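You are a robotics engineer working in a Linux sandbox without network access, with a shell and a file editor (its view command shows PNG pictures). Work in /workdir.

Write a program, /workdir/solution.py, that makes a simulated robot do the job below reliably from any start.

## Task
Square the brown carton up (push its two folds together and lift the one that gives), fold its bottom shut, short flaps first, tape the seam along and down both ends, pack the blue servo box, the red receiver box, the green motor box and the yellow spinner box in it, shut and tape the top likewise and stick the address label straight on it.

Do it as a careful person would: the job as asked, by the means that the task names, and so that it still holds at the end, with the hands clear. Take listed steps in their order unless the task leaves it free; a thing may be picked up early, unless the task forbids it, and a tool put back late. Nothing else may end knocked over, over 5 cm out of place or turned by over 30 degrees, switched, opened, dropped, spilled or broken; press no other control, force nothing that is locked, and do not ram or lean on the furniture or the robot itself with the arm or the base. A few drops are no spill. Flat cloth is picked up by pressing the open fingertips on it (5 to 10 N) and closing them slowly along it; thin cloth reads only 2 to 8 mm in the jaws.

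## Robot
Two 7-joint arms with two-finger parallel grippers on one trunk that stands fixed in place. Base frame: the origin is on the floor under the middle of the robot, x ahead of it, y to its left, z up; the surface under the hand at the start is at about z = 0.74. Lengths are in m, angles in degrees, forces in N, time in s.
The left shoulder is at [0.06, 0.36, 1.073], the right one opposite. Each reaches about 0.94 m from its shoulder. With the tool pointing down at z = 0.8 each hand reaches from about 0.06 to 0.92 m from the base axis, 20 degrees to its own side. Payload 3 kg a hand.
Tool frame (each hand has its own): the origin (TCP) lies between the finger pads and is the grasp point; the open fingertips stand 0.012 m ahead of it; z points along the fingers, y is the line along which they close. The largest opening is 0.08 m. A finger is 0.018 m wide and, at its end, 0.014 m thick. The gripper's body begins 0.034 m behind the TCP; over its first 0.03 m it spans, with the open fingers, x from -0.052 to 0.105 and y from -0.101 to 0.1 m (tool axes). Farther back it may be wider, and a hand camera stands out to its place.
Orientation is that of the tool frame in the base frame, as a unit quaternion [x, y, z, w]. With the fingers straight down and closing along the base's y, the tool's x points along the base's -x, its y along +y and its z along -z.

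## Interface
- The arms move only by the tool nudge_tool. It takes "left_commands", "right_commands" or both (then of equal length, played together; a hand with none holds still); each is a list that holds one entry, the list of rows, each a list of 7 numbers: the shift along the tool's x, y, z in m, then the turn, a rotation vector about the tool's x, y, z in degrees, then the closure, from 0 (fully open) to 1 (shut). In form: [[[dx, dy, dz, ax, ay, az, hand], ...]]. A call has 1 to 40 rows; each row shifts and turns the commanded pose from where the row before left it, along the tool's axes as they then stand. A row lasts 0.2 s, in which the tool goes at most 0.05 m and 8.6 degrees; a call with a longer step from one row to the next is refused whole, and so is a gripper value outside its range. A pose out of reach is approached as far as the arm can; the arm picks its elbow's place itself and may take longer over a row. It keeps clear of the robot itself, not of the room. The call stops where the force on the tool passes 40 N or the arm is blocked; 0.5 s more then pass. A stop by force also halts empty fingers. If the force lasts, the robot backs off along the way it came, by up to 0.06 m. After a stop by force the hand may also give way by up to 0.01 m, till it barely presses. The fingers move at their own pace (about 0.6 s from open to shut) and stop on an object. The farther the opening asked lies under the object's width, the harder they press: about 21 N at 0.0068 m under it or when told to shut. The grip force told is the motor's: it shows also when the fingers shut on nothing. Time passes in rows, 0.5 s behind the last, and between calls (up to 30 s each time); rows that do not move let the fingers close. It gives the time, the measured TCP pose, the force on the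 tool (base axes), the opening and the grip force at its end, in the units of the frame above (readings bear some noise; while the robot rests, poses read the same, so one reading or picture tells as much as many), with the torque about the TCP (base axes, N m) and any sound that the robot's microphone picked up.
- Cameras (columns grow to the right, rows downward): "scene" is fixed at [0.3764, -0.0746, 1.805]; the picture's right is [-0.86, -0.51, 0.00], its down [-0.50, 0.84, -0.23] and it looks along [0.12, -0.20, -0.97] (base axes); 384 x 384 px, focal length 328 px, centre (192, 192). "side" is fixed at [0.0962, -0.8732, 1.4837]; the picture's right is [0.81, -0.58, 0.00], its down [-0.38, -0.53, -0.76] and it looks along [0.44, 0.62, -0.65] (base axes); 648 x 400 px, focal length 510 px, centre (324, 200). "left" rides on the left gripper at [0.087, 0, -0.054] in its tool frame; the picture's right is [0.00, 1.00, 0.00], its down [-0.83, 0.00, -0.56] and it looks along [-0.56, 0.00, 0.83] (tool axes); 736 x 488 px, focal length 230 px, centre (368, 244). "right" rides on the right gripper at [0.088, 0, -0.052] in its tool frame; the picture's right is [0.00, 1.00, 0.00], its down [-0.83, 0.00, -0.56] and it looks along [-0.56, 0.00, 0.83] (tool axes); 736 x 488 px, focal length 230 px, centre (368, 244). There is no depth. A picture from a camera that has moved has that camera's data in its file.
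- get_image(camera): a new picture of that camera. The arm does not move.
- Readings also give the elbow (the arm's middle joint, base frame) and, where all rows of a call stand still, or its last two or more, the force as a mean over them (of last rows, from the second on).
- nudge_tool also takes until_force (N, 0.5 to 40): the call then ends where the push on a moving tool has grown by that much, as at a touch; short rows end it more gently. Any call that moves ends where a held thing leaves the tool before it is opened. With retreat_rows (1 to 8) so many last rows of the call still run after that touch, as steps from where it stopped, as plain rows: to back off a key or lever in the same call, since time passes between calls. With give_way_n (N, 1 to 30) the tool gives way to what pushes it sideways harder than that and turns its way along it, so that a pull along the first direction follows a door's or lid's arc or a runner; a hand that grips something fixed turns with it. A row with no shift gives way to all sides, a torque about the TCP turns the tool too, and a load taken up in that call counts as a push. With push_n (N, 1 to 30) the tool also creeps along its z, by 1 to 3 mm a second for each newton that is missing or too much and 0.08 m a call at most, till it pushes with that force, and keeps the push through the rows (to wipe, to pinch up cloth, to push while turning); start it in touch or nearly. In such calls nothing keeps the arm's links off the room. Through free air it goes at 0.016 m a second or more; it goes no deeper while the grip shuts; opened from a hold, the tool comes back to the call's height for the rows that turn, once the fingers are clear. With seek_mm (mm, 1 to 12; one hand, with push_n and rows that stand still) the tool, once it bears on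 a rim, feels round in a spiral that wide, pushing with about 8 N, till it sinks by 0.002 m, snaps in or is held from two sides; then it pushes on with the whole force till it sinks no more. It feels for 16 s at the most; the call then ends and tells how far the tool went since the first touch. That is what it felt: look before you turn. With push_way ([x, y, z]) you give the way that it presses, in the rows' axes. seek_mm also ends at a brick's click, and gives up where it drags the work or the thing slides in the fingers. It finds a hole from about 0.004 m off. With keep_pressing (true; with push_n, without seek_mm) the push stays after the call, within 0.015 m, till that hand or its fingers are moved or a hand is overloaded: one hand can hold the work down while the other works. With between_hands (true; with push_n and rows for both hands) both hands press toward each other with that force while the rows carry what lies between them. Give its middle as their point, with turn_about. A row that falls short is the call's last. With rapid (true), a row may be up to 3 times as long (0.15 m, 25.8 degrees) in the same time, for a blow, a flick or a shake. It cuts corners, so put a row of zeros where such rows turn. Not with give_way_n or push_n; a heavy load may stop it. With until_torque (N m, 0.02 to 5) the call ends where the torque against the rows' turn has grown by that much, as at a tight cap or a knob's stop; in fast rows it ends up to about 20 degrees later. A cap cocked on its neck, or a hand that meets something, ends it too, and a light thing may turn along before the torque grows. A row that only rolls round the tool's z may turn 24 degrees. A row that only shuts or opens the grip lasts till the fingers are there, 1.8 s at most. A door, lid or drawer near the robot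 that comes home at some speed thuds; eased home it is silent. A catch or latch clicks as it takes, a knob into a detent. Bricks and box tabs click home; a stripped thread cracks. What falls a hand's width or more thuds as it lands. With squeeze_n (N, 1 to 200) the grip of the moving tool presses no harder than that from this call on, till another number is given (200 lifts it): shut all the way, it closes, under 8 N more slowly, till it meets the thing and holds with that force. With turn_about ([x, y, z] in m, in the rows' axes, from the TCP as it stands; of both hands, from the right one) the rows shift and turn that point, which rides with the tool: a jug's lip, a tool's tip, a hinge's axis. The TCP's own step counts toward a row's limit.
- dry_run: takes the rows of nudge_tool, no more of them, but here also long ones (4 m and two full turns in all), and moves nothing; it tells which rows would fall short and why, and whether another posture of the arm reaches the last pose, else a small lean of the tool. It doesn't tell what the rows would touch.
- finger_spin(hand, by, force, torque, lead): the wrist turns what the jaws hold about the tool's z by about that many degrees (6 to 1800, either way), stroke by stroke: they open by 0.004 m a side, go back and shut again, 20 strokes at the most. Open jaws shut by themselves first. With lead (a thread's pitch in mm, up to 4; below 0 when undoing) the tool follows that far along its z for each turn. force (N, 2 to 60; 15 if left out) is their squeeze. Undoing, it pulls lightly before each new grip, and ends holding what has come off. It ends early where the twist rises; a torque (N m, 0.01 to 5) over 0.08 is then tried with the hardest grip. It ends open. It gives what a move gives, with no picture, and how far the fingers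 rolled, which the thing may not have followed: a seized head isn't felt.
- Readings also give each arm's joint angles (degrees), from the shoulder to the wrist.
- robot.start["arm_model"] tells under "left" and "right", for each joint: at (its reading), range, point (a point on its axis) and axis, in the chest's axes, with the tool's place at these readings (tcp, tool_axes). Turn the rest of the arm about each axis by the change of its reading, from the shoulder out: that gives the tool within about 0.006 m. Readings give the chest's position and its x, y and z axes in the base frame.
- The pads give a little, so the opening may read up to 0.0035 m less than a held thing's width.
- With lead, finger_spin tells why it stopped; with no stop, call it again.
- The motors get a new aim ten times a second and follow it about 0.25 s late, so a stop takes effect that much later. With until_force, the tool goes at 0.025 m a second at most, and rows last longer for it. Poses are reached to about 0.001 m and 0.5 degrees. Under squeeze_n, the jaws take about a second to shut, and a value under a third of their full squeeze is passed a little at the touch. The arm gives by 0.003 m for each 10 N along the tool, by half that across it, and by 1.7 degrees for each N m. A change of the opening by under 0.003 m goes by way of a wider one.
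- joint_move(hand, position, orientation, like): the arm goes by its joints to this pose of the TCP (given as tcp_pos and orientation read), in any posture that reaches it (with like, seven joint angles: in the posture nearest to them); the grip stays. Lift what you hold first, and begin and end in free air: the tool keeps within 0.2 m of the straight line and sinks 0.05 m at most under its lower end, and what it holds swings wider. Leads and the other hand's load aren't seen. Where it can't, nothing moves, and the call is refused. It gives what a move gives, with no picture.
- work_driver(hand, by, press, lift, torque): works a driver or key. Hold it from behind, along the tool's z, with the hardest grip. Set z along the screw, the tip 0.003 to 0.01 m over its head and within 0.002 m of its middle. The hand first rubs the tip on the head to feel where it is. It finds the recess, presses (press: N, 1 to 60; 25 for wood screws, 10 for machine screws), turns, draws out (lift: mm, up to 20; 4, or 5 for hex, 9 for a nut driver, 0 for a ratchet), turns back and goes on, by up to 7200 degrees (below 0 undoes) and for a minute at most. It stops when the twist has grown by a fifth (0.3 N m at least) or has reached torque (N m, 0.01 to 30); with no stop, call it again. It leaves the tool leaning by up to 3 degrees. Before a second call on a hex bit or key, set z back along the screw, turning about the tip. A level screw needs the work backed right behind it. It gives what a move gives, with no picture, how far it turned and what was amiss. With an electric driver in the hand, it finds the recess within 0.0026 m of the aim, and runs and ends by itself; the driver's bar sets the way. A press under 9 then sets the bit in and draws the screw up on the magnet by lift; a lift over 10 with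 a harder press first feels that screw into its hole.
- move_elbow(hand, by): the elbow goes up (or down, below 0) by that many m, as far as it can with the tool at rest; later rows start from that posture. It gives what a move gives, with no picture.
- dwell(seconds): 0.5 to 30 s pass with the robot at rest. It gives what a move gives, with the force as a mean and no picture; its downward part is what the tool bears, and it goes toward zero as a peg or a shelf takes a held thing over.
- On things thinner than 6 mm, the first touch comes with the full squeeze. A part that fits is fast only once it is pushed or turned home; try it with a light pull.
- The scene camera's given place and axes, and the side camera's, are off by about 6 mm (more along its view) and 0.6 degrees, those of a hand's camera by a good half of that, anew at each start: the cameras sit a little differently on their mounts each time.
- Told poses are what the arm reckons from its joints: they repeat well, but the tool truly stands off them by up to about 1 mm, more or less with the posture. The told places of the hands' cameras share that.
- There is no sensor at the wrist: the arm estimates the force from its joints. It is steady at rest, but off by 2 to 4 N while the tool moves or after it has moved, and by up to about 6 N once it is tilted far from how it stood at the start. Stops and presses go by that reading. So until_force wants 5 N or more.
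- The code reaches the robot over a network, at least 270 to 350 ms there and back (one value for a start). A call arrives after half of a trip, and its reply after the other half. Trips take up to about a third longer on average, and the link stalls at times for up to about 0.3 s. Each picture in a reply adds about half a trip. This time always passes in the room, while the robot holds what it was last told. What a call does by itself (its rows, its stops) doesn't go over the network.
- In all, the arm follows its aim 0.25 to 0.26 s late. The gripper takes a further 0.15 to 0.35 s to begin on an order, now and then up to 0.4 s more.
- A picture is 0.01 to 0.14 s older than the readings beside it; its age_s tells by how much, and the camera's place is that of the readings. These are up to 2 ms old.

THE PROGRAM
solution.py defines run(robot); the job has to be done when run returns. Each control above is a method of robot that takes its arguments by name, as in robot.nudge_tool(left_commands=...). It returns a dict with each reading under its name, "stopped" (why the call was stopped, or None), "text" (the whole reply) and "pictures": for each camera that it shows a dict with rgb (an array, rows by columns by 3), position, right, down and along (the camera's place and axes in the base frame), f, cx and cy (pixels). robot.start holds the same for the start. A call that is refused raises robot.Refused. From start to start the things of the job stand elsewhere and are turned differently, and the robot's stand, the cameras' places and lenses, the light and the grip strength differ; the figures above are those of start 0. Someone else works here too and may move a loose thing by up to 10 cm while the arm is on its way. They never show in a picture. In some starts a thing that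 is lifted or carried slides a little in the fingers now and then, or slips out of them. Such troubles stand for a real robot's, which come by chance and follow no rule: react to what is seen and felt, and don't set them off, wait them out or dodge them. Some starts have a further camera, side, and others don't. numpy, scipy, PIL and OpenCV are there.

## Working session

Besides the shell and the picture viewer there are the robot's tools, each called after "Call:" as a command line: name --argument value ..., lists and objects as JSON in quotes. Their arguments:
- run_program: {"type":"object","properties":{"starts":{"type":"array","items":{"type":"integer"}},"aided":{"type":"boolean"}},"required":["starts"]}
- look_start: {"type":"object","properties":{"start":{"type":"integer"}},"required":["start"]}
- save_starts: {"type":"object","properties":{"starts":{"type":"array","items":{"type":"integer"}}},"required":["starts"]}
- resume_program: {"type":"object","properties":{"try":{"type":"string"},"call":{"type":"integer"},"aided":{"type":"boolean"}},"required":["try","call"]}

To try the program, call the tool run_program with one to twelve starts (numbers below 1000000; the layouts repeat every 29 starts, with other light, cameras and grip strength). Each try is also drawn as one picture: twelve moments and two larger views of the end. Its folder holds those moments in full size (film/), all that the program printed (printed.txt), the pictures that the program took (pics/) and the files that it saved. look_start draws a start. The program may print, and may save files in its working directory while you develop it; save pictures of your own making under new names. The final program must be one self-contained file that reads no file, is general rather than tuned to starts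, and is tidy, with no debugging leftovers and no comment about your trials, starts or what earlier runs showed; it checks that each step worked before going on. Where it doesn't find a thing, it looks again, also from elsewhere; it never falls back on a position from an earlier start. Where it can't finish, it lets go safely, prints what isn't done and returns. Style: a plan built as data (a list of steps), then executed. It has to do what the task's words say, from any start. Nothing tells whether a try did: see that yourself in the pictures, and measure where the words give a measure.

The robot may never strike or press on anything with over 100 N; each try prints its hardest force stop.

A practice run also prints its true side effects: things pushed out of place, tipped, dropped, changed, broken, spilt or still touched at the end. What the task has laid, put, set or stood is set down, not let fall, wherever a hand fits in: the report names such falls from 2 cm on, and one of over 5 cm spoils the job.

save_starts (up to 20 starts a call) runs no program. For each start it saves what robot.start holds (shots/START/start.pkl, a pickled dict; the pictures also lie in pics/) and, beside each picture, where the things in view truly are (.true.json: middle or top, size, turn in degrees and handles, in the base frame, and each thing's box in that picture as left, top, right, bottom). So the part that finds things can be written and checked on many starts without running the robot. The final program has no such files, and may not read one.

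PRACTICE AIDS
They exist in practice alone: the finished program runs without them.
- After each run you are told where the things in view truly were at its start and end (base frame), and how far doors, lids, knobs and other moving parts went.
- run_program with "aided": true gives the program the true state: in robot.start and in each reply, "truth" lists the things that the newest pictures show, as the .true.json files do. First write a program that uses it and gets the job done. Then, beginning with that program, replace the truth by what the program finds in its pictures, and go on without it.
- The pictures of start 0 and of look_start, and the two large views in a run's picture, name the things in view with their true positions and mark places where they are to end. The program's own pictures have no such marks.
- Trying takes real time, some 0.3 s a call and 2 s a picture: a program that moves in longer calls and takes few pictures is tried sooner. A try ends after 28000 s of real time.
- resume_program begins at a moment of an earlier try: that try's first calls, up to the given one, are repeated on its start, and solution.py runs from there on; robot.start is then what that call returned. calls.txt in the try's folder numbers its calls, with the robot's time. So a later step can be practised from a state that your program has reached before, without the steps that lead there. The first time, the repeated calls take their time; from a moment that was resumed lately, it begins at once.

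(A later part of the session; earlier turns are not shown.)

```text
truly, at the start (base frame, m): brown carton middle [0.644, -0.255, 0.742], turned -90.0 degrees; blue servo box middle [0.529, -0.099, 0.754], turned -178.0 degrees; brown carton inside top [0.599, -0.255, 0.818], turned -90.0 degrees; red receiver box middle [0.519, -0.002, 0.752], turned -108.0 degrees; green motor box middle [0.653, -0.062, 0.76], turned -146.0 degrees; yellow spinner box middle [0.764, 0.034, 0.758], turned 168.0 degrees; address label middle [0.829, -0.089, 0.815], turned -83.0 degrees; yellow polishing cloth middle [0.483, 0.151, 0.763], its own corners [[0.562, 0.175, 0.743], [0.542, 0.101, 0.75], [0.501, 0.096, 0.741], [0.457, 0.234, 0.742]], 22% lying open; brown carton back bottom flap middle [0.554, -0.405, 0.751], turned to 0.0 degrees (shut 90.0, open 0.0); grey sock middle [0.661, 0.13, 0.769], its own corners (two of the hem, then the upper outer ends) [[0.635, 0.095, 0.745], [0.69, 0.147, 0.749], [0.648, 0.166, 0.75], [0.693, 0.171, 0.75]], the middle of its top edge [0.659, 0.091, 0.775], 21% lying open; brown carton right bottom flap middle [0.558, -0.435, 0.744], turned to -0.0 degrees (shut 90.0, open 0.0); brown carton front bottom flap middle [0.555, -0.255, 0.742], turned to 0.0 degrees (shut 90.0, open 0.0); brown carton left bottom flap middle [0.559, -0.225, 0.748], turned to 0.0 degrees (shut 90.0, open 0.0); brown carton back wall middle [0.643, -0.405, 0.751], turned to 178.0 degrees (shut 90.0, open 0.0); brown carton right wall middle [0.643, -0.435, 0.744], turned to 2.0 degrees (shut 90.0, open 0.0); brown carton left wall middle [0.644, -0.225, 0.748], turned to 2.0 degrees (shut 90.0, open 0.0)
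truly, at the end (base frame, m): brown carton middle [0.553, -0.237, 0.792], turned 3.0 degrees; blue servo box middle [0.551, -0.276, 0.758], turned 3.0 degrees; brown carton inside top [0.557, -0.314, 0.748], turned 3.0 degrees; red receiver box middle [0.554, -0.348, 0.759], turned -87.0 degrees; green motor box middle [0.553, -0.347, 0.791], turned -177.0 degrees; yellow spinner box middle [0.55, -0.279, 0.79], turned 0.0 degrees; address label middle [0.556, -0.281, 0.845], turned 93.0 degrees; brown carton back top flap middle [0.554, -0.353, 0.843], turned to 90.0 degrees (shut 90.0, open 0.0); brown carton back wall middle [0.556, -0.391, 0.792], turned to 87.9 degrees (shut 90.0, open 0.0); brown carton left top flap middle [0.486, -0.319, 0.839], turned to 89.9 degrees (shut 90.0, open 0.0); yellow polishing cloth middle [0.483, 0.151, 0.763], its own corners [[0.562, 0.175, 0.743], [0.542, 0.101, 0.75], [0.501, 0.096, 0.741], [0.457, 0.234, 0.742]], 22% lying open; brown carton left wall middle [0.448, -0.32, 0.792], turned to 92.1 degrees (shut 90.0, open 0.0); brown carton right top flap middle [0.623, -0.309, 0.839], turned to 89.9 degrees (shut 90.0, open 0.0); brown carton front top flap middle [0.555, -0.275, 0.843], turned to 90.2 degrees (shut 90.0, open 0.0); red tape gun middle [0.72, -0.646, 0.769], turned 15.0 degrees
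truly, parts that move: brown carton back bottom flap turns from 90 (shut) to 0 (open) degrees: 0 at the start, 0 to 90.3 on the way, 90 at the end; brown carton right bottom flap turns from 90 (shut) to 0 (open) degrees: -0 at the start, -0 to 152.4 on the way, 89.7 at the end; brown carton front bottom flap turns from 90 (shut) to 0 (open) degrees: 0 at the start, 0 to 90.3 on the way, 90 at the end; brown carton left bottom flap turns from 90 (shut) to 0 (open) degrees: 0 at the start, 0 to 151.2 on the way, 89.7 at the end; brown carton back wall turns from 90 (shut) to 0 (open) degrees: 178 at the start, 45 to 178 on the way, 87.9 at the end; brown carton right wall turns from 90 (shut) to 0 (open) degrees: 2 at the start, 2 to 135 on the way, 92.1 at the end; brown carton left wall turns from 90 (shut) to 0 (open) degrees: 2 at the start, 2 to 135 on the way, 92.1 at the end; brown carton back top flap turns from 90 (shut) to 0 (open) degrees: 0 at the start, -120.5 to 90.3 on the way, 90 at the end
The carton is packed, taped and labelled.

start 182: the program ran to its end; ended at 1235 s after 477 calls; force stops 0; side effects: none; picture: runs/097_start182/film.png
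truly, at the start (base frame, m): brown carton middle [0.471, -0.35, 0.742], turned -86.0 degrees; blue servo box middle [0.616, -0.161, 0.754], turned 106.0 degrees; brown carton inside top [0.427, -0.353, 0.818], turned -86.0 degrees; red receiver box middle [0.451, -0.147, 0.752], turned -100.0 degrees; green motor box middle [0.516, -0.065, 0.76], turned 0.0 degrees; yellow spinner box middle [0.648, -0.055, 0.758], turned 86.0 degrees; address label middle [0.764, -0.192, 0.815], turned -85.0 degrees; brown carton back bottom flap middle [0.394, -0.506, 0.751], turned to 0.0 degrees (shut 90.0, open 0.0); brown carton back wall middle [0.483, -0.499, 0.751], turned to 178.0 degrees (shut 90.0, open 0.0); brown carton front bottom flap middle [0.383, -0.356, 0.742], turned to 0.0 degrees (shut 90.0, open 0.0); brown carton back top flap middle [0.571, -0.493, 0.751], turned to 0.0 degrees (shut 90.0, open 0.0); grey sock middle [0.561, 0.08, 0.769], its own corners (two of the hem, then the upper outer ends) [[0.535, 0.045, 0.745], [0.59, 0.097, 0.749], [0.548, 0.116, 0.75], [0.593, 0.121, 0.75]], the middle of its top edge [0.559, 0.041, 0.775], 21% lying open; brown carton left bottom flap middle [0.384, -0.326, 0.748], turned to 0.0 degrees (shut 90.0, open 0.0); grey sock middle [0.705, 0.076, 0.771], its own corners (two of the hem, then the upper outer ends) [[0.659, 0.096, 0.743], [0.695, 0.056, 0.754], [0.713, 0.084, 0.741], [0.73, 0.131, 0.742]], the middle of its top edge [0.713, 0.089, 0.83], 22% lying open; brown carton left wall middle [0.469, -0.32, 0.748], turned to 2.0 degrees (shut 90.0, open 0.0); brown carton front top flap middle [0.56, -0.343, 0.742], turned to 0.0 degrees (shut 90.0, open 0.0)
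truly, at the end (base frame, m): brown carton middle [0.56, -0.255, 0.793], turned 5.0 degrees; blue servo box middle [0.56, -0.299, 0.758], turned 5.0 degrees; brown carton inside top [0.567, -0.331, 0.748], turned 5.0 degrees; red receiver box middle [0.567, -0.369, 0.755], turned 6.0 degrees; green motor box middle [0.568, -0.364, 0.787], turned 95.0 degrees; yellow spinner box middle [0.56, -0.299, 0.79], turned -84.0 degrees; address label middle [0.567, -0.297, 0.845], turned 95.0 degrees; brown carton back top flap middle [0.564, -0.371, 0.843], turned to 89.9 degrees (shut 90.0, open 0.0); brown carton left top flap middle [0.495, -0.34, 0.839], turned to 89.9 degrees (shut 90.0, open 0.0); brown carton back wall middle [0.568, -0.409, 0.792], turned to 87.6 degrees (shut 90.0, open 0.0); red tape gun middle [0.629, -0.732, 0.769], turned 15.0 degrees; brown carton left wall middle [0.457, -0.342, 0.792], turned to 92.4 degrees (shut 90.0, open 0.0); yellow polishing cloth middle [0.383, 0.101, 0.763], its own corners [[0.463, 0.125, 0.743], [0.442, 0.051, 0.75], [0.402, 0.046, 0.741], [0.357, 0.184, 0.742]], 22% lying open; brown carton front top flap middle [0.563, -0.293, 0.843], turned to 90.2 degrees (shut 90.0, open 0.0); brown carton right top flap middle [0.632, -0.324, 0.839], turned to 89.9 degrees (shut 90.0, open 0.0); red terry cloth middle [0.627, 0.254, 0.76], its own corners [[0.617, 0.279, 0.743], [0.731, 0.278, 0.743], [0.74, 0.25, 0.743], [0.544, 0.32, 0.743]], 26% lying open
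truly, parts that move: brown carton back bottom flap turns from 90 (shut) to 0 (open) degrees: 0 at the start, 0 to 90.3 on the way, 89.9 at the end; brown carton back wall turns from 90 (shut) to 0 (open) degrees: 178 at the start, 45 to 178 on the way, 87.6 at the end; brown carton front bottom flap turns from 90 (shut) to 0 (open) degrees: 0 at the start, -0.1 to 90.3 on the way, 89.9 at the end; brown carton back top flap turns from 90 (shut) to 0 (open) degrees: 0 at the start, -122.5 to 90.3 on the way, 89.9 at the end; brown carton left bottom flap turns from 90 (shut) to 0 (open) degrees: 0 at the start, 0 to 151 on the way, 89.7 at the end; brown carton left wall turns from 90 (shut) to 0 (open) degrees: 2 at the start, 2 to 135 on the way, 92.4 at the end; brown carton front top flap turns from 90 (shut) to 0 (open) degrees: 0 at the start, -122.7 to 90.3 on the way, 90.2 at the end; brown carton left top flap turns from 90 (shut) to 0 (open) degrees: 0 at the start, -72.8 to 148.8 on the way, 89.9 at the end
While trying to make room: the red box isn't where it was
The carton is packed, taped and labelled.

start 183: the program ran to its end; ended at 1245 s after 497 calls; force stops 0; side effects: none; picture: runs/097_start183/film.png
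truly, at the start (base frame, m): brown carton middle [0.588, -0.304, 0.742], turned -82.0 degrees; blue servo box middle [0.506, -0.02, 0.754], turned -107.0 degrees; brown carton inside top [0.544, -0.31, 0.818], turned -82.0 degrees; red receiver box middle [0.669, -0.027, 0.752], turned -88.0 degrees; green motor box middle [0.689, -0.117, 0.76], turned -50.0 degrees; yellow spinner box middle [0.759, -0.282, 0.758], turned 151.0 degrees; address label middle [0.803, -0.074, 0.815], turned -93.0 degrees; grey sock middle [0.611, 0.13, 0.769], its own corners (two of the hem, then the upper outer ends) [[0.585, 0.094, 0.745], [0.64, 0.146, 0.749], [0.598, 0.165, 0.75], [0.643, 0.171, 0.75]], the middle of its top edge [0.609, 0.091, 0.775], 21% lying open; yellow polishing cloth middle [0.433, 0.151, 0.763], its own corners [[0.513, 0.175, 0.743], [0.492, 0.101, 0.75], [0.452, 0.095, 0.741], [0.407, 0.234, 0.742]], 22% lying open; grey sock middle [0.755, 0.125, 0.771], its own corners (two of the hem, then the upper outer ends) [[0.709, 0.146, 0.743], [0.745, 0.106, 0.754], [0.763, 0.134, 0.741], [0.78, 0.18, 0.742]], the middle of its top edge [0.763, 0.138, 0.83], 22% lying open; brown carton left bottom flap middle [0.5, -0.286, 0.748], turned to 0.0 degrees (shut 90.0, open 0.0); brown carton front bottom flap middle [0.5, -0.316, 0.742], turned to 0.0 degrees (shut 90.0, open 0.0); red terry cloth middle [0.677, 0.303, 0.76], its own corners [[0.667, 0.329, 0.743], [0.781, 0.328, 0.743], [0.79, 0.3, 0.743], [0.595, 0.37, 0.743]], 26% lying open; brown carton back bottom flap middle [0.521, -0.465, 0.751], turned to 0.0 degrees (shut 90.0, open 0.0); brown carton left wall middle [0.584, -0.274, 0.748], turned to 2.0 degrees (shut 90.0, open 0.0); brown carton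 right bottom flap middle [0.529, -0.494, 0.744], turned to -0.0 degrees (shut 90.0, open 0.0)
truly, at the end (base frame, m): brown carton middle [0.542, -0.225, 0.793], turned 3.0 degrees; blue servo box middle [0.542, -0.269, 0.759], turned 93.0 degrees; brown carton inside top [0.546, -0.302, 0.748], turned 3.0 degrees; red receiver box middle [0.543, -0.338, 0.755], turned 2.0 degrees; green motor box middle [0.543, -0.337, 0.787], turned 4.0 degrees; yellow spinner box middle [0.544, -0.271, 0.791], turned 94.0 degrees; address label middle [0.545, -0.266, 0.845], turned 92.0 degrees; brown carton back top flap middle [0.543, -0.341, 0.843], turned to 90.0 degrees (shut 90.0, open 0.0); yellow polishing cloth middle [0.433, 0.151, 0.763], its own corners [[0.513, 0.175, 0.743], [0.492, 0.101, 0.75], [0.452, 0.095, 0.741], [0.407, 0.234, 0.742]], 22% lying open; brown carton back wall middle [0.545, -0.379, 0.792], turned to 88.3 degrees (shut 90.0, open 0.0); brown carton left top flap middle [0.475, -0.307, 0.839], turned to 90.0 degrees (shut 90.0, open 0.0); red tape gun middle [0.675, -0.627, 0.769], turned 7.0 degrees; brown carton left wall middle [0.437, -0.307, 0.792], turned to 91.7 degrees (shut 90.0, open 0.0); brown carton right top flap middle [0.612, -0.297, 0.839], turned to 90.0 degrees (shut 90.0, open 0.0); brown carton front top flap middle [0.544, -0.263, 0.843], turned to 90.3 degrees (shut 90.0, open 0.0)
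truly, parts that move: brown carton left bottom flap turns from 90 (shut) to 0 (open) degrees: 0 at the start, 0 to 149.6 on the way, 89.7 at the end; brown carton front bottom flap turns from 90 (shut) to 0 (open) degrees: 0 at the start, 0 to 90.3 on the way, 90 at the end; brown carton back bottom flap turns from 90 (shut) to 0 (open) degrees: 0 at the start, 0 to 90.3 on the way, 89.9 at the end; brown carton left wall turns from 90 (shut) to 0 (open) degrees: 2 at the start, 2 to 135 on the way, 91.7 at the end; brown carton right bottom flap turns from 90 (shut) to 0 (open) degrees: -0 at the start, -0 to 151.5 on the way, 89.7 at the end; brown carton back wall turns from 90 (shut) to 0 (open) degrees: 178 at the start, 45 to 178 on the way, 88.3 at the end; brown carton right wall turns from 90 (shut) to 0 (open) degrees: 2 at the start, 2 to 135 on the way, 91.7 at the end; brown carton back top flap turns from 90 (shut) to 0 (open) degrees: 0 at the start, -120.8 to 90.3 on the way, 90 at the end
While trying to pack the red receiver box: stopped in row 14 (right hand): the held thing left the tool; the commanded pose is now the measured one
While trying to pack the green motor box: stopped in row 10 (right hand): the held thing left the tool; the commanded pose is now the measured one
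The carton is packed, taped and labelled.

start 184: the program ran to its end; ended at 1051 s after 396 calls; force stops 0; side effects: none; picture: runs/097_start184/film.png
truly, at the start (base frame, m): brown carton middle [0.538, -0.269, 0.742], turned -90.0 degrees; blue servo box middle [0.733, -0.023, 0.754], turned -156.0 degrees; brown carton inside top [0.494, -0.269, 0.818], turned -90.0 degrees; red receiver box middle [0.469, -0.076, 0.752], turned -161.0 degrees; green motor box middle [0.393, -0.022, 0.76], turned -1.0 degrees; yellow spinner box middle [0.595, -0.012, 0.758], turned 171.0 degrees; address label middle [0.743, -0.144, 0.815], turned -90.0 degrees; yellow polishing cloth middle [0.383, 0.151, 0.763], its own corners [[0.462, 0.175, 0.743], [0.442, 0.101, 0.75], [0.401, 0.096, 0.741], [0.357, 0.234, 0.742]], 22% lying open; brown carton back wall middle [0.538, -0.419, 0.751], turned to 178.0 degrees (shut 90.0, open 0.0); brown carton back bottom flap middle [0.449, -0.419, 0.751], turned to 0.0 degrees (shut 90.0, open 0.0); grey sock middle [0.561, 0.13, 0.769], its own corners (two of the hem, then the upper outer ends) [[0.535, 0.095, 0.745], [0.59, 0.147, 0.749], [0.548, 0.166, 0.75], [0.593, 0.171, 0.75]], the middle of its top edge [0.559, 0.091, 0.775], 21% lying open; brown carton front bottom flap middle [0.449, -0.269, 0.742], turned to 0.0 degrees (shut 90.0, open 0.0); brown carton left wall middle [0.538, -0.239, 0.748], turned to 2.0 degrees (shut 90.0, open 0.0); brown carton left bottom flap middle [0.453, -0.239, 0.748], turned to 0.0 degrees (shut 90.0, open 0.0); brown carton right wall middle [0.538, -0.449, 0.744], turned to 2.0 degrees (shut 90.0, open 0.0); brown carton right bottom flap middle [0.453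, -0.449, 0.744], turned to -0.0 degrees (shut 90.0, open 0.0)
truly, at the end (base frame, m): brown carton middle [0.546, -0.234, 0.792], turned 1.0 degrees; blue servo box middle [0.543, -0.278, 0.758], turned 1.0 degrees; brown carton inside top [0.547, -0.31, 0.748], turned 1.0 degrees; red receiver box middle [0.543, -0.346, 0.755], turned -179.0 degrees; green motor box middle [0.543, -0.341, 0.787], turned 1.0 degrees; yellow spinner box middle [0.543, -0.28, 0.79], turned 0.0 degrees; address label middle [0.547, -0.276, 0.845], turned 90.0 degrees; red tape gun middle [0.585, -0.66, 0.769], turned 10.0 degrees; brown carton back top flap middle [0.541, -0.349, 0.843], turned to 90.0 degrees (shut 90.0, open 0.0); yellow polishing cloth middle [0.383, 0.151, 0.763], its own corners [[0.462, 0.175, 0.743], [0.442, 0.101, 0.75], [0.401, 0.096, 0.741], [0.357, 0.234, 0.742]], 22% lying open; brown carton back wall middle [0.542, -0.387, 0.792], turned to 87.6 degrees (shut 90.0, open 0.0); brown carton left top flap middle [0.475, -0.313, 0.839], turned to 90.0 degrees (shut 90.0, open 0.0); brown carton left wall middle [0.437, -0.312, 0.792], turned to 92.4 degrees (shut 90.0, open 0.0); brown carton right top flap middle [0.612, -0.308, 0.839], turned to 90.0 degrees (shut 90.0, open 0.0); red terry cloth middle [0.627, 0.304, 0.76], its own corners [[0.617, 0.329, 0.743], [0.731, 0.328, 0.743], [0.74, 0.3, 0.743], [0.544, 0.37, 0.743]], 26% lying open; brown carton front top flap middle [0.546, -0.272, 0.843], turned to 90.3 degrees (shut 90.0, open 0.0)
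truly, parts that move: brown carton back wall turns from 90 (shut) to 0 (open) degrees: 178 at the start, 45 to 178 on the way, 87.6 at the end; brown carton back bottom flap turns from 90 (shut) to 0 (open) degrees: 0 at the start, 0 to 90.3 on the way, 90 at the end; brown carton front bottom flap turns from 90 (shut) to 0 (open) degrees: 0 at the start, -0.1 to 90.3 on the way, 90 at the end; brown carton left wall turns from 90 (shut) to 0 (open) degrees: 2 at the start, 2 to 135 on the way, 92.4 at the end; brown carton left bottom flap turns from 90 (shut) to 0 (open) degrees: 0 at the start, 0 to 149.1 on the way, 89.7 at the end; brown carton right wall turns from 90 (shut) to 0 (open) degrees: 2 at the start, 2 to 135 on the way, 92.4 at the end; brown carton right bottom flap turns from 90 (shut) to 0 (open) degrees: -0 at the start, -0 to 151.6 on the way, 89.7 at the end; brown carton right top flap turns from 90 (shut) to 0 (open) degrees: -0 at the start, -21.7 to 151.1 on the way, 90 at the end
The carton is packed, taped and labelled.

start 186: the program ran to its end; ended at 1236 s after 460 calls; force stops 0; side effects: none; picture: runs/097_start186/film.png
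truly, at the start (base frame, m): brown carton middle [0.672, -0.368, 0.742], turned -114.0 degrees; blue servo box middle [0.575, -0.089, 0.754], turned 75.0 degrees; brown carton inside top [0.631, -0.35, 0.818], turned -114.0 degrees; red receiver box middle [0.502, -0.121, 0.752], turned 1.0 degrees; green motor box middle [0.592, -0.18, 0.76], turned -123.0 degrees; yellow spinner box middle [0.525, -0.272, 0.758], turned 75.0 degrees; address label middle [0.838, -0.205, 0.815], turned -62.0 degrees; yellow polishing cloth middle [0.483, 0.051, 0.763], its own corners [[0.563, 0.075, 0.743], [0.542, 0.001, 0.75], [0.502, -0.004, 0.741], [0.457, 0.134, 0.742]], 22% lying open; grey sock middle [0.661, 0.03, 0.769], its own corners (two of the hem, then the upper outer ends) [[0.635, -0.005, 0.745], [0.69, 0.047, 0.749], [0.648, 0.066, 0.75], [0.693, 0.071, 0.75]], the middle of its top edge [0.659, -0.009, 0.775], 21% lying open; brown carton right bottom flap middle [0.521, -0.498, 0.744], turned to -0.0 degrees (shut 90.0, open 0.0); brown carton back bottom flap middle [0.53, -0.468, 0.751], turned to 0.0 degrees (shut 90.0, open 0.0); brown carton back wall middle [0.611, -0.505, 0.751], turned to 178.0 degrees (shut 90.0, open 0.0); grey sock middle [0.805, 0.026, 0.771], its own corners (two of the hem, then the upper outer ends) [[0.759, 0.046, 0.743], [0.795, 0.006, 0.754], [0.813, 0.034, 0.741], [0.83, 0.081, 0.742]], the middle of its top edge [0.813, 0.039, 0.83], 22% lying open; brown carton front bottom flap middle [0.591, -0.332, 0.742], turned to 0.0 degrees (shut 90.0, open 0.0); brown carton back top flap middle [0.692, -0.541, 0.751], turned to 0.0 degrees (shut 90.0, open 0.0); brown carton left bottom flap middle [0.607, -0.306, 0.748], turned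 to 0.0 degrees (shut 90.0, open 0.0)
truly, at the end (base frame, m): brown carton middle [0.519, -0.234, 0.793], turned 5.0 degrees; blue servo box middle [0.521, -0.279, 0.758], turned -86.0 degrees; brown carton inside top [0.526, -0.31, 0.748], turned 5.0 degrees; red receiver box middle [0.526, -0.342, 0.755], turned 5.0 degrees; green motor box middle [0.526, -0.339, 0.787], turned 5.0 degrees; yellow spinner box middle [0.519, -0.283, 0.79], turned 7.0 degrees; address label middle [0.523, -0.275, 0.845], turned 96.0 degrees; brown carton back top flap middle [0.523, -0.349, 0.843], turned to 90.0 degrees (shut 90.0, open 0.0); brown carton back wall middle [0.526, -0.387, 0.792], turned to 87.7 degrees (shut 90.0, open 0.0); brown carton left top flap middle [0.454, -0.318, 0.839], turned to 89.9 degrees (shut 90.0, open 0.0); red tape gun middle [0.676, -0.722, 0.769], turned 15.0 degrees; brown carton left wall middle [0.416, -0.32, 0.792], turned to 92.3 degrees (shut 90.0, open 0.0); brown carton right top flap middle [0.591, -0.303, 0.839], turned to 89.9 degrees (shut 90.0, open 0.0); brown carton front top flap middle [0.522, -0.272, 0.843], turned to 90.2 degrees (shut 90.0, open 0.0)
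truly, parts that move: brown carton right bottom flap turns from 90 (shut) to 0 (open) degrees: -0 at the start, -0 to 150.9 on the way, 89.7 at the end; brown carton back bottom flap turns from 90 (shut) to 0 (open) degrees: 0 at the start, 0 to 90.3 on the way, 89.9 at the end; brown carton back wall turns from 90 (shut) to 0 (open) degrees: 178 at the start, 45 to 178 on the way, 87.7 at the end; brown carton front bottom flap turns from 90 (shut) to 0 (open) degrees: 0 at the start, -0.2 to 90.3 on the way, 89.9 at the end; brown carton back top flap turns from 90 (shut) to 0 (open) degrees: 0 at the start, -119.1 to 90.3 on the way, 90 at the end; brown carton left bottom flap turns from 90 (shut) to 0 (open) degrees: 0 at the start, 0 to 151.3 on the way, 89.7 at the end; brown carton left wall turns from 90 (shut) to 0 (open) degrees: 2 at the start, 2 to 135 on the way, 92.3 at the end; brown carton right wall turns from 90 (shut) to 0 (open) degrees: 2 at the start, 2 to 135 on the way, 92.3 at the end
The carton is packed, taped and labelled.
```

```bash
cd /tmp/w; Q=1 ./c 097 175 1 7 0 200; ./c 097 175 2 8 0 200; grep -n "def backstop" -A14 /workdir/src/p3_poses.py; for d in /workdir/runs/09[57]_start*; do echo "${d: -7} $(grep -E "take_folds" $d/log.txt | sed -n 3p | sed -E 's/.*\|L ([-0-9,]+) F([-0-9,]+) w[0-9.]+ q([-0-9,]+).*/\1 F\2 q\3/') | $(grep -m1 -E "open_carton" $d/log.txt | sed -E 's/.*\|L ([-0-9,]+) F([-0-9,]+) w.*/\1 F\2/')"; done
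```

```text
   SEE 521,-300 y0.3 a3 sk0 q0.82 err -0.2,-0.6 y0.3 true 2
   peak 22 
==== 3 push its folds together and lift the one that gives after call 37 cpu 27
[38] nudge take_folds:1675 t99 |L 521,-172,853 F0,-1,1 w0.0 q19,47,35,93,-29,46,-25 |R 522,-537,874 F0,-1,-0 w79.5 q-9,15,-17,131,31,48,-49
   FIT card 522,-301 -0.2 q0.64 d 1,-1 -0.5
[41] nudge take_folds:1677 t102 |L 520,-173,762 F-1,0,1 w0.0 q22,57,31,89,-34,39,-23 |R 522,-538,783 F1,0,-0 w79.5 q-9,28,-15,128,40,41,-58
[42] nudge take_folds:1678 t104 |L 520,-176,755 F1,-0,1 w0.0 q23,58,31,88,-34,39,-23 |R 522,-533,774 F1,-1,2 w79.5 q-9,29,-14,128,41,40,-58 STOP stopped in row 7 (left hand): the force on the tool pas
   TROUBLE Trouble('stopped in row 7 (left hand): the force on the tool passed its limit at 40 N (the readings are from after the stop); the commanded pose is no

[212] nudge turn_over:1828 t558 |L 544,-218,813 F0,0,4 w0.0 |R 544,-412,813 F3,-1,-1 w0.0 ## C[544,-239,792 y1 t90] 
[213] nudge turn_over:1829 t561 |L 544,-164,1016 F-0,-1,1 w0.0 |R 545,-464,1016 F0,-0,0 w0.0
[214] nudge see_carton:1515 t569 |L 500,-204,1053 F0,-1,1 w80.0 |R 589,-425,1053 F1,0,-0 w80.0
   SEE 544,-316 y-1.2 a-2,3,-2,1 sk-0 q0.64 err 2.9,-0.9 y-2.2 true 0,-0,1,0
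   peak 10 
==== 12 spread the top's long flaps after call 216 cpu 46
[217] nudge spread_long_flaps:1837 t574 |L 545,-266,975 F1,-2,0 w0.0 |R 543,-366,976 F2,0,-0 w0.0
   FIT card 544,-316 -1.0 q0.38 d -1,0 0.2
   TROUBLE Trouble('the carton seems to have moved')

15:def backstop(angle, inward, up=0.0):
16-    """Lying carton: the left fingertips just over the table, against the left fold. They lean back as the wall rises."""
17-    tilt, clear = np.interp(angle, (30, 60), (6, 28)), np.interp(angle, (20, 60), (0.0008, 0.004))
18-    R = lean(-Y, tilt, Y)
19-    return vec(0, 0.105 - inward, TABLE + clear + 0.019 * sin(tilt) + up) + R @ vec(0.0095, 0, -0.012), R
20-
21-
22-def in_fold(angle, inward, up=0.0):
23-    """Lying carton: the lower fingertip of the open right hand in the crease of the right fold."""
24-    R = lean(Y, 20, -X)
25-    return vec(0, inward - 0.105 - 0.15 * cos(angle), TABLE + 0.0042 + 0.15 * sin(angle) + up) - R @ vec(0, -0.04, 0.012), R
26-
27-
28-def astride(angle, up):
29-    """Lying carton: that finger against the right wall, and the other one on the top, or so far over it."""
tart150 532,-144,754 F-1,3,-1 q26,53,23,94,-25,34,-23 | 535,-146,753 F-3,22,6
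tart156 545,-190,753 F0,5,2 q31,59,22,80,-22,40,-32 | 548,-192,754 F1,24,6
tart158 470,-185,754 F-0,1,1 q25,54,30,95,-35,36,-22 | 471,-195,754 F-1,28,7
tart159 533,-182,753 F-2,7,-0 q31,57,21,85,-22,38,-32 | 535,-184,753 F-4,25,6
tart161 551,-166,753 F-1,4,2 q13,67,44,82,-50,47,-20 | 554,-168,753 F-2,24,5
tart167 449,-132,753 F-0,3,-0 q27,45,23,110,-29,26,-14 | 451,-134,753 F-5,26,4
tart168 514,-184,754 F1,3,-2 q34,54,18,89,-17,35,-33 | 517,-186,754 F0,23,2
tart170 540,-194,753 F1,3,-3 q36,58,16,81,-14,39,-34 | 543,-196,753 F-1,23,4
tart171 454,-195,754 F1,3,0 q28,53,28,96,-34,34,-12 | 456,-197,753 F-3,26,7
tart173 561,-185,753 F-1,4,-2 q33,60,18,78,-16,42,-41 | 564,-187,753 F0,22,2
tart174 522,-179,753 F2,4,1 q31,56,21,88,-21,37,-35 | 525,-181,753 F1,24,5
tart175 520,-176,755 F1,-0,1 q23,58,31,88,-34,39,-23 | 522,-187,754 F-1,22,6
tart176 523,-187,754 F1,1,-0 q15,66,43,83,-50,47,-17 | 526,-190,754 F-2,22,6
tart178 525,-191,753 F1,6,0 q29,58,25,84,-27,39,-25 | 528,-193,753 F-2,26,6
tart180 501,-162,753 F1,6,1 q24,54,27,95,-33,35,-17 | 503,-164,753 F-3,28,7
tart181 541,-194,754 F2,2,-1 q26,62,29,79,-32,43,-26 | 545,-196,754 F1,23,4
tart182 529,-188,754 F1,2,1 q32,57,20,84,-20,38,-30 | 532,-190,753 F-0,21,5
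tart183 550,-186,753 F-0,4,1 q24,63,31,78,-32,44,-36 | 552,-187,753 F3,24,5
tart184 520,-183,754 F0,4,2 q37,54,14,88,-11,35,-35 | 522,-185,753 F-2,24,5
tart186 586,-190,753 F0,2,2 q28,66,26,68,-25,48,-43 | 589,-191,753 F1,21,5
```

```bash
cd /workdir; ls; wc -l src/*.py; cat dev/build.py
```

```text
__pycache__
dev
pics
runs
shots
solution.py
src
start0
   364 src/p1_base.py
   335 src/p2_vision.py
   152 src/p3_poses.py
   332 src/p4_bench.py
   148 src/p5_eyes.py
   809 src/p6_job.py
    30 src/p7_run.py
  2170 total
#!/usr/bin/env python3
"""build.py final | build.py [key=value ...]"""
import sys, glob, json, py_compile, re
src = ''.join(open(f).read() for f in sorted(glob.glob('/workdir/src/p*.py')))
open('/tmp/w/v.py', 'w').write(src)
if sys.argv[1:] != ['final']:
    conf = {k: (int(v) if v.isdigit() else v) for k, v in (a.split('=') for a in sys.argv[1:])}
    src += open('/workdir/dev/wrap.py').read().replace('@CONF@', json.dumps(conf))
    if 'resume' in conf:
        for r in conf['resume'].split(','): print(r, [l.strip() for l in open(f"/workdir/runs/{r}/log.txt") if l.startswith(f"==== {conf.get('state', conf['step'])} ")][:1])
open('/workdir/solution.py', 'w').write(src); py_compile.compile('/workdir/solution.py', doraise=True)
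```

```bash
cd /workdir; wc -c src/*.py; cat src/p1_base.py
```

```text
 14246 src/p1_base.py
 17187 src/p2_vision.py
  6643 src/p3_poses.py
 18211 src/p4_bench.py
  7184 src/p5_eyes.py
 45042 src/p6_job.py
  1032 src/p7_run.py
109545 total
"""Square a flat carton up, tape its bottom, pack it, tape its top and label it.

The hands' cameras find each thing by fitting its outline. Every motion is laid out in the
frame of the thing that it works on; the places of work are chosen for reach and clearance.
PLAN, at the end, lists the steps. Each step looks, acts and checks, and is tried again if
its check fails.
"""
import contextlib
import itertools
import math
from collections import namedtuple

import cv2
import numpy as np
from scipy.optimize import least_squares
from scipy.spatial import cKDTree
from scipy.spatial.transform import Rotation

X, Y, Z = np.eye(3)
HANDS = ("left", "right")
SHOULDER = {"left": np.array([0.06, 0.36, 1.073]), "right": np.array([0.06, -0.36, 1.073])}
SHORTEST, LONGEST = 0.212, 0.69
TABLE = 0.74

# The carton: half length and width to the walls' middles, heights over its middle, and the skew that its flaps allow.
LENGTH, WIDTH, HEIGHT, CARD, FLAP = 0.1067, 0.0767, 0.0505, 0.002, 0.075
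SHORT_HINGE, PLAY = 0.047, 2.4
ON_FLAPS, ON_BOTTOM = TABLE + HEIGHT + FLAP + 0.0005, TABLE + HEIGHT + 0.0015
FLOOR = TABLE + 0.007
TUBE = HEIGHT + FLAP

BOXES = {
    "blue": (0.045, 0.060, 0.028),
    "red": (0.042, 0.065, 0.024),
    "green": (0.048, 0.055, 0.040),
    "yellow": (0.040, 0.055, 0.036),
}

# The label and its feeder, about the label's middle, x pointing into the feeder.
LABEL, LABEL_Z = (0.114, 0.076), TABLE + 0.075
FEEDER = ((-0.026, -0.059, TABLE), (0.082, 0.059, TABLE + 0.072))

# The tape gun about its roller, x pointing away from the handle and y toward the roll.
GUN_ROLL, ROLL, HUB = np.array([-0.105, 0.06, 0]), 0.0535, 0.0235
GUN_HANDLE = ((-0.2935, 0.0233, -0.016), (-0.1655, 0.0432, 0.015))
GUN_GRASP, GRASP_OFFSET, GUN_OPENING = np.array([-0.178, 0.033, 0]), 0.008, 0.056
# How it lies, as (roll, pitch, height of the roller): on its proper side, on the other one, or on its back.
GUN_LIES = (0, 0, TABLE + 0.029), (-184, -3, TABLE + 0.027), (-90, -21.5, TABLE + 0.148)


class Trouble(Exception):
    """A motion or a check failed."""


class OutOfReach(Trouble):
    """An arm fell short of a pose."""


def require(condition, complaint):
    if not condition:
        raise Trouble(complaint)


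# ---------------------------------------------------------------- geometry
# A pose is (position, rotation matrix). A site is (x, y, yaw in degrees) on the table.

def vec(*values):
    return np.array(values, float)


def unit(v):
    return np.asarray(v, float) / np.linalg.norm(v)


def sin(degrees):
    return math.sin(math.radians(degrees))


def cos(degrees):
    return math.cos(math.radians(degrees))


def wrap(degrees, period=360):
    return (degrees + period / 2) % period - period / 2


def spin(rotation_vector):
    return cv2.Rodrigues(np.array(rotation_vector, float))[0]


def turn(axis, degrees):
    return spin(unit(axis) * math.radians(degrees))


def between(first, second):
    """The rotation vector from one orientation to another, in the first one's axes."""
    return Rotation.from_matrix(first.T @ second).as_rotvec()


def frame(z, x):
    z = unit(z)
    x = unit(x - z * np.dot(x, z))
    return np.column_stack([x, np.cross(z, x), z])


DOWN = frame(-Z, -X)


def lean(toward, degrees, camera_side):
    """Fingers down, but pointing so many degrees toward a level direction."""
    return turn(np.cross(toward, Z), degrees) @ frame(-Z, camera_side)


def at(site, points):
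    """Points of a site's frame in the base frame."""
    return np.asarray(points) @ turn(Z, site[2]).T + vec(site[0], site[1], 0)


def placed(site, poses):
    return [(at(site, p), turn(Z, site[2]) @ R) for p, R in poses]


def beside(site, x, y, yaw=0.0):
    return vec(*at(site, (x, y, 0))[:2], site[2] + yaw)


def gap(site, other):
    return np.linalg.norm(np.subtract(site, other) * (1, 1, 0.002))


def agree(pose, other, distance, degrees):
    return math.dist(pose[0], other[0]) < distance and np.linalg.norm(between(pose[1], other[1])) < math.radians(degrees)


def moved(pose, shift):
    return pose[0] + shift, pose[1]


def backed(pose, distance):
    return moved(pose, -distance * pose[1][:, 2])


def allow_for(slide, pose):
    """The pose that brings a held thing to the same place after it has slid in the fingers."""
    x, z, degrees = slide
    R = pose[1] @ turn(Y, -degrees)
    return pose[0] - R @ vec(x, 0, z), R


def ramp(start, end, pace):
    """Even steps from start to end, both included."""
    return np.linspace(start, end, max(1, math.ceil(abs(end - start) / pace)) + 1)


def swing_twist(hand, pose):
    """An orientation as a tilt and a turn about the vertical, on the side that the wrist can take."""
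    p, R = pose
    axis = np.cross(-Z, R[:, 2])
    swing = axis * math.atan2(np.linalg.norm(axis), -R[2, 2]) / max(np.linalg.norm(axis), 1e-9)
    level = spin(-swing) @ R @ DOWN.T
    middle = wrist_middle(hand, pose)
    return swing, middle + wrap(math.degrees(math.atan2(level[1, 0], level[0, 0])) - middle)


def wrist_turn(hand, pose):
    return abs(swing_twist(hand, pose)[1] - wrist_middle(hand, pose))


def wrist_middle(hand, pose):
    x, y, _ = pose[0] - 0.21 * pose[1][:, 2] - SHOULDER[hand]
    return math.degrees(math.atan2(y, x)) + 45


def blend(hand, first, last, count=10):
    (swing0, twist0), (swing1, twist1) = swing_twist(hand, first), swing_twist(hand, last)
    return [(first[0] + (last[0] - first[0]) * k,
             spin(swing0 + (swing1 - swing0) * k) @ turn(Z, twist0 + (twist1 - twist0) * k) @ DOWN)
            for k in np.linspace(0, 1, count + 1)]


def stretch(hand, p, R):
    """How far the forearm's end is from the shoulder at these poses."""
    along = R[..., 2]
    wrist = p - 0.2104 * along - SHOULDER[hand]
    return np.hypot(np.sum(wrist * along, axis=-1), np.linalg.norm(np.cross(wrist, along), axis=-1) - 0.088)


def strain(hand, p, R):
    """By how much poses lie beyond the arm's easy reach, or too near its shoulder."""
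    length = stretch(hand, p, R)
    return np.maximum(length - LONGEST, SHORTEST - length)


def within_reach(hand, pose, slack=0.0):
    """The pose, drawn toward the shoulder as far as the arm needs."""
    back = unit((SHOULDER[hand] - pose[0] + 0.21 * pose[1][:, 2]) * (1, 1, 0))
    while slack < strain(hand, *pose) > strain(hand, *moved(pose, back * 0.005)):
        pose = moved(pose, back * 0.005)
    return pose


# ---------------------------------------------------------------- clearance

def block(low, high):
    return np.array(list(itertools.product(*zip(low, high))), float)


def lattice(low, high, pitch=0.022):
    return np.array(list(itertools.product(*(ramp(a, b, pitch) for a, b in zip(low, high)))))


def ring(radius, z, count=12):
    return np.array([(radius * cos(a), radius * sin(a), z) for a in np.arange(count) * 360 / count])


HAND_BODY = np.vstack([
    lattice((-0.017, -0.104, -0.1), (0.017, 0.104, -0.035), 0.035),
    lattice((-0.032, -0.06, -0.1), (0.032, 0.06, -0.035), 0.04),
    lattice((-0.055, -0.016, -0.083), (-0.032, 0.016, -0.047), 0.04),
    [(x, y, z) for x, z in ((0.098, -0.048), (0.113, -0.071), (0.09, -0.086), (0.07, -0.06)) for y in (-0.014, 0.014)],
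    ring(0.045, -0.11), ring(0.07, -0.15), ring(0.055, -0.2), ring(0.055, -0.26),
])


def hand_points(pose, opening=0.0):
    fingers = [(x, side * (opening / 2 + out), z) for x in (-0.009, 0.009) for side in (-1, 1)
               for out, z in ((0, 0.012), (0.015, 0.012), (0.02, -0.012), (0.026, -0.034))]
    return np.vstack([HAND_BODY, fingers]) @ pose[1].T + pose[0]


def under_wrist(hand, pose):
    """Points along the underside of the wrist, which juts out toward the shoulder."""
    joint, along = backed(pose, 0.2104)[0], pose[1][:, 2]
    toward = unit(np.cross(np.cross(along, SHOULDER[hand] - joint), along))
    return joint + np.outer((0.04, 0.088, 0.14), toward) - Z * 0.06


class Solid:
    """A block that things keep clear of."""

    def __init__(self, corners):
        edges = corners[[4, 2, 1]] - corners[0]
        self.middle, self.half = corners.mean(axis=0), np.linalg.norm(edges, axis=1) / 2
        self.axes = edges.T / (2 * self.half)

    def distance(self, points):
        over = np.abs((points - self.middle) @ self.axes) - self.half
        return np.linalg.norm(np.maximum(over, 0), axis=-1) + np.minimum(over.max(axis=-1), 0)


def clearance(points, solids):
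    """The least distance of a cloud of points, or of each in a stack of clouds, from the solids."""
    return np.min([solid.distance(points).min(axis=-1) for solid in solids], axis=0)


# ---------------------------------------------------------------- the arms

class Arms:
    """Moves the hands through poses given in the base frame."""

    def __init__(self, robot):
        self.robot, self.reading = robot, robot.start
        self.opening = {hand: robot.start[hand + "_width"] for hand in HANDS}
        self.aim = {hand: self.pose(hand) for hand in HANDS}

    def pose(self, hand):
        return vec(*self.reading[hand + "_tcp_pos"]), Rotation.from_quat(self.reading[hand + "_orientation"]).as_matrix()

    def force(self, hand):
        return vec(*self.reading[hand + "_contact_force"])

    def width(self, hand):
        return self.reading[hand + "_width"]

    def heard(self, sound):
        return any(line.startswith("heard") and sound in line for line in self.reading["text"].split("\n"))

    def wait(self, seconds):
        self.reading = self.robot.dwell(seconds=seconds)

    def move(self, left=None, right=None, pace=0.04, degrees=8.0, **options):
        """Go through the poses, both hands in step. Tells whether a touch ended the move."""
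        ways = {hand: [self.aim[hand], *way] for hand, way in zip(HANDS, (left, right)) if way}
        rows = {hand: [] for hand in ways}
        for legs in zip(*(zip(way, way[1:]) for way in ways.values())):
            turns = [between(a[1], b[1]) for a, b in legs]
            count = math.ceil(max(1, *(np.linalg.norm(b[0] - a[0]) / pace - 1e-6 for a, b in legs),
                                  *(math.degrees(np.linalg.norm(t)) / degrees - 1e-6 for t in turns)))
            for hand, (a, b), t in zip(ways, legs, turns):
                rows[hand] += [(a[0] + (b[0] - a[0]) * k, a[1] @ spin(t * k)) for k in np.arange(1, count + 1) / count]
        total = len(next(iter(rows.values())))
        size = math.ceil(total / math.ceil(total / 40))
        return any(self.play({hand: rows[hand][i:i + size] for hand in rows}, options) for i in range(0, total, size))

    def play(self, rows, options):
        commands = {}
        for hand, poses in rows.items():
            closure = float(np.clip(1 - self.opening[hand] / 0.08, 0, 1))
            commands[hand + "_commands"] = [[
                [*map(float, a[1].T @ (b[0] - a[0])), *map(float, np.degrees(between(a[1], b[1]))), closure]
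                for a, b in zip([self.aim[hand], *poses], poses)]]
        self.reading = self.robot.nudge_tool(**commands, **options)
        stop = self.reading["stopped"] or next((s for s in self.reading["text"].split("\n") if "out of reach" in s), None)
        if stop is None:
            self.aim.update({hand: poses[-1] for hand, poses in rows.items()})
            return False
        self.aim.update({hand: self.pose(hand) for hand in (HANDS if self.reading["stopped"] else rows)})
        if self.reading["stopped"]:
            require("until_force" in options, stop)
        elif not all(agree(self.aim[hand], poses[-1], 0.01, 5) for hand, poses in rows.items()):
            raise OutOfReach(stop)
        return bool(self.reading["stopped"])

    def pair(self, site, pairs, **options):
        """Move both hands through (left, right) poses of a site's frame."""
        return self.move(*(placed(site, way) for way in zip(*pairs)), **options)

    def go(self, hand, *poses, **options):
        return self.move(**{hand: poses}, **options)

    def shift(self, hand, *shifts, **options):
        return self.go(hand, *(moved(self.aim[hand], s) for s in shifts), **options)

    def grip(self, hand, opening):
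        self.opening[hand] = opening
        self.go(hand, self.aim[hand])
        return self.width(hand)

    def travel(self, ceiling, left=None, right=None, tries=3, **options):
        """Rise till the whole hand is over the ceiling, cross over, and sink to the pose."""
        ways = {}
        for hand, goal in zip(HANDS, (left, right)):
            if goal is not None:
                way = [moved(pose, Z * max(0.0, ceiling - hand_points(pose)[:, 2].min())) for pose in blend(hand, self.aim[hand], goal)]
                slacks = [0.012] + [0.0] * (len(way) - 2) + [0.012]
                ways[hand] = [within_reach(hand, pose, slack) for pose, slack in zip(way, slacks)] + [goal]
        try:
            self.move(**ways, **{"pace": 0.048, "degrees": 8.4, **options})
        except OutOfReach:
            if tries == 1:
                raise
            for hand in ways:
                self.bend_elbow(hand)
            self.travel(ceiling, left, right, tries - 1, **options)

    def bend_elbow(self, hand):
        """An arm that has been stretched past straight gets back only by its joints."""
        joints = vec(*self.reading[hand + "_joint angles"])
        if joints[3] < 25:
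            joints[[1, 3]] += vec(-0.6, 1) * (65 - joints[3])
            self.take_posture(hand, within_reach(hand, moved(self.aim[hand], Z * 0.08), -0.005), joints.tolist())

    def take_posture(self, hand, pose, joints):
        """In free air: go to the pose in the posture nearest to these joint angles."""
        self.reading = self.robot.joint_move(hand=hand, position=pose[0].tolist(), like=list(joints),
                                             orientation=Rotation.from_matrix(pose[1]).as_quat().tolist())
        self.aim[hand] = self.pose(hand) if self.reading["stopped"] else pose
        require(not self.reading["stopped"], self.reading["stopped"])

    def settle(self):
        """With empty hands at rest: draw the sum of all the rows toward the measured poses."""
        for hand in HANDS:
            (p, R), (measured, axes) = self.aim[hand], self.pose(hand)
            self.aim[hand] = (p + measured) / 2, R @ spin(between(R, axes) / 2)
```

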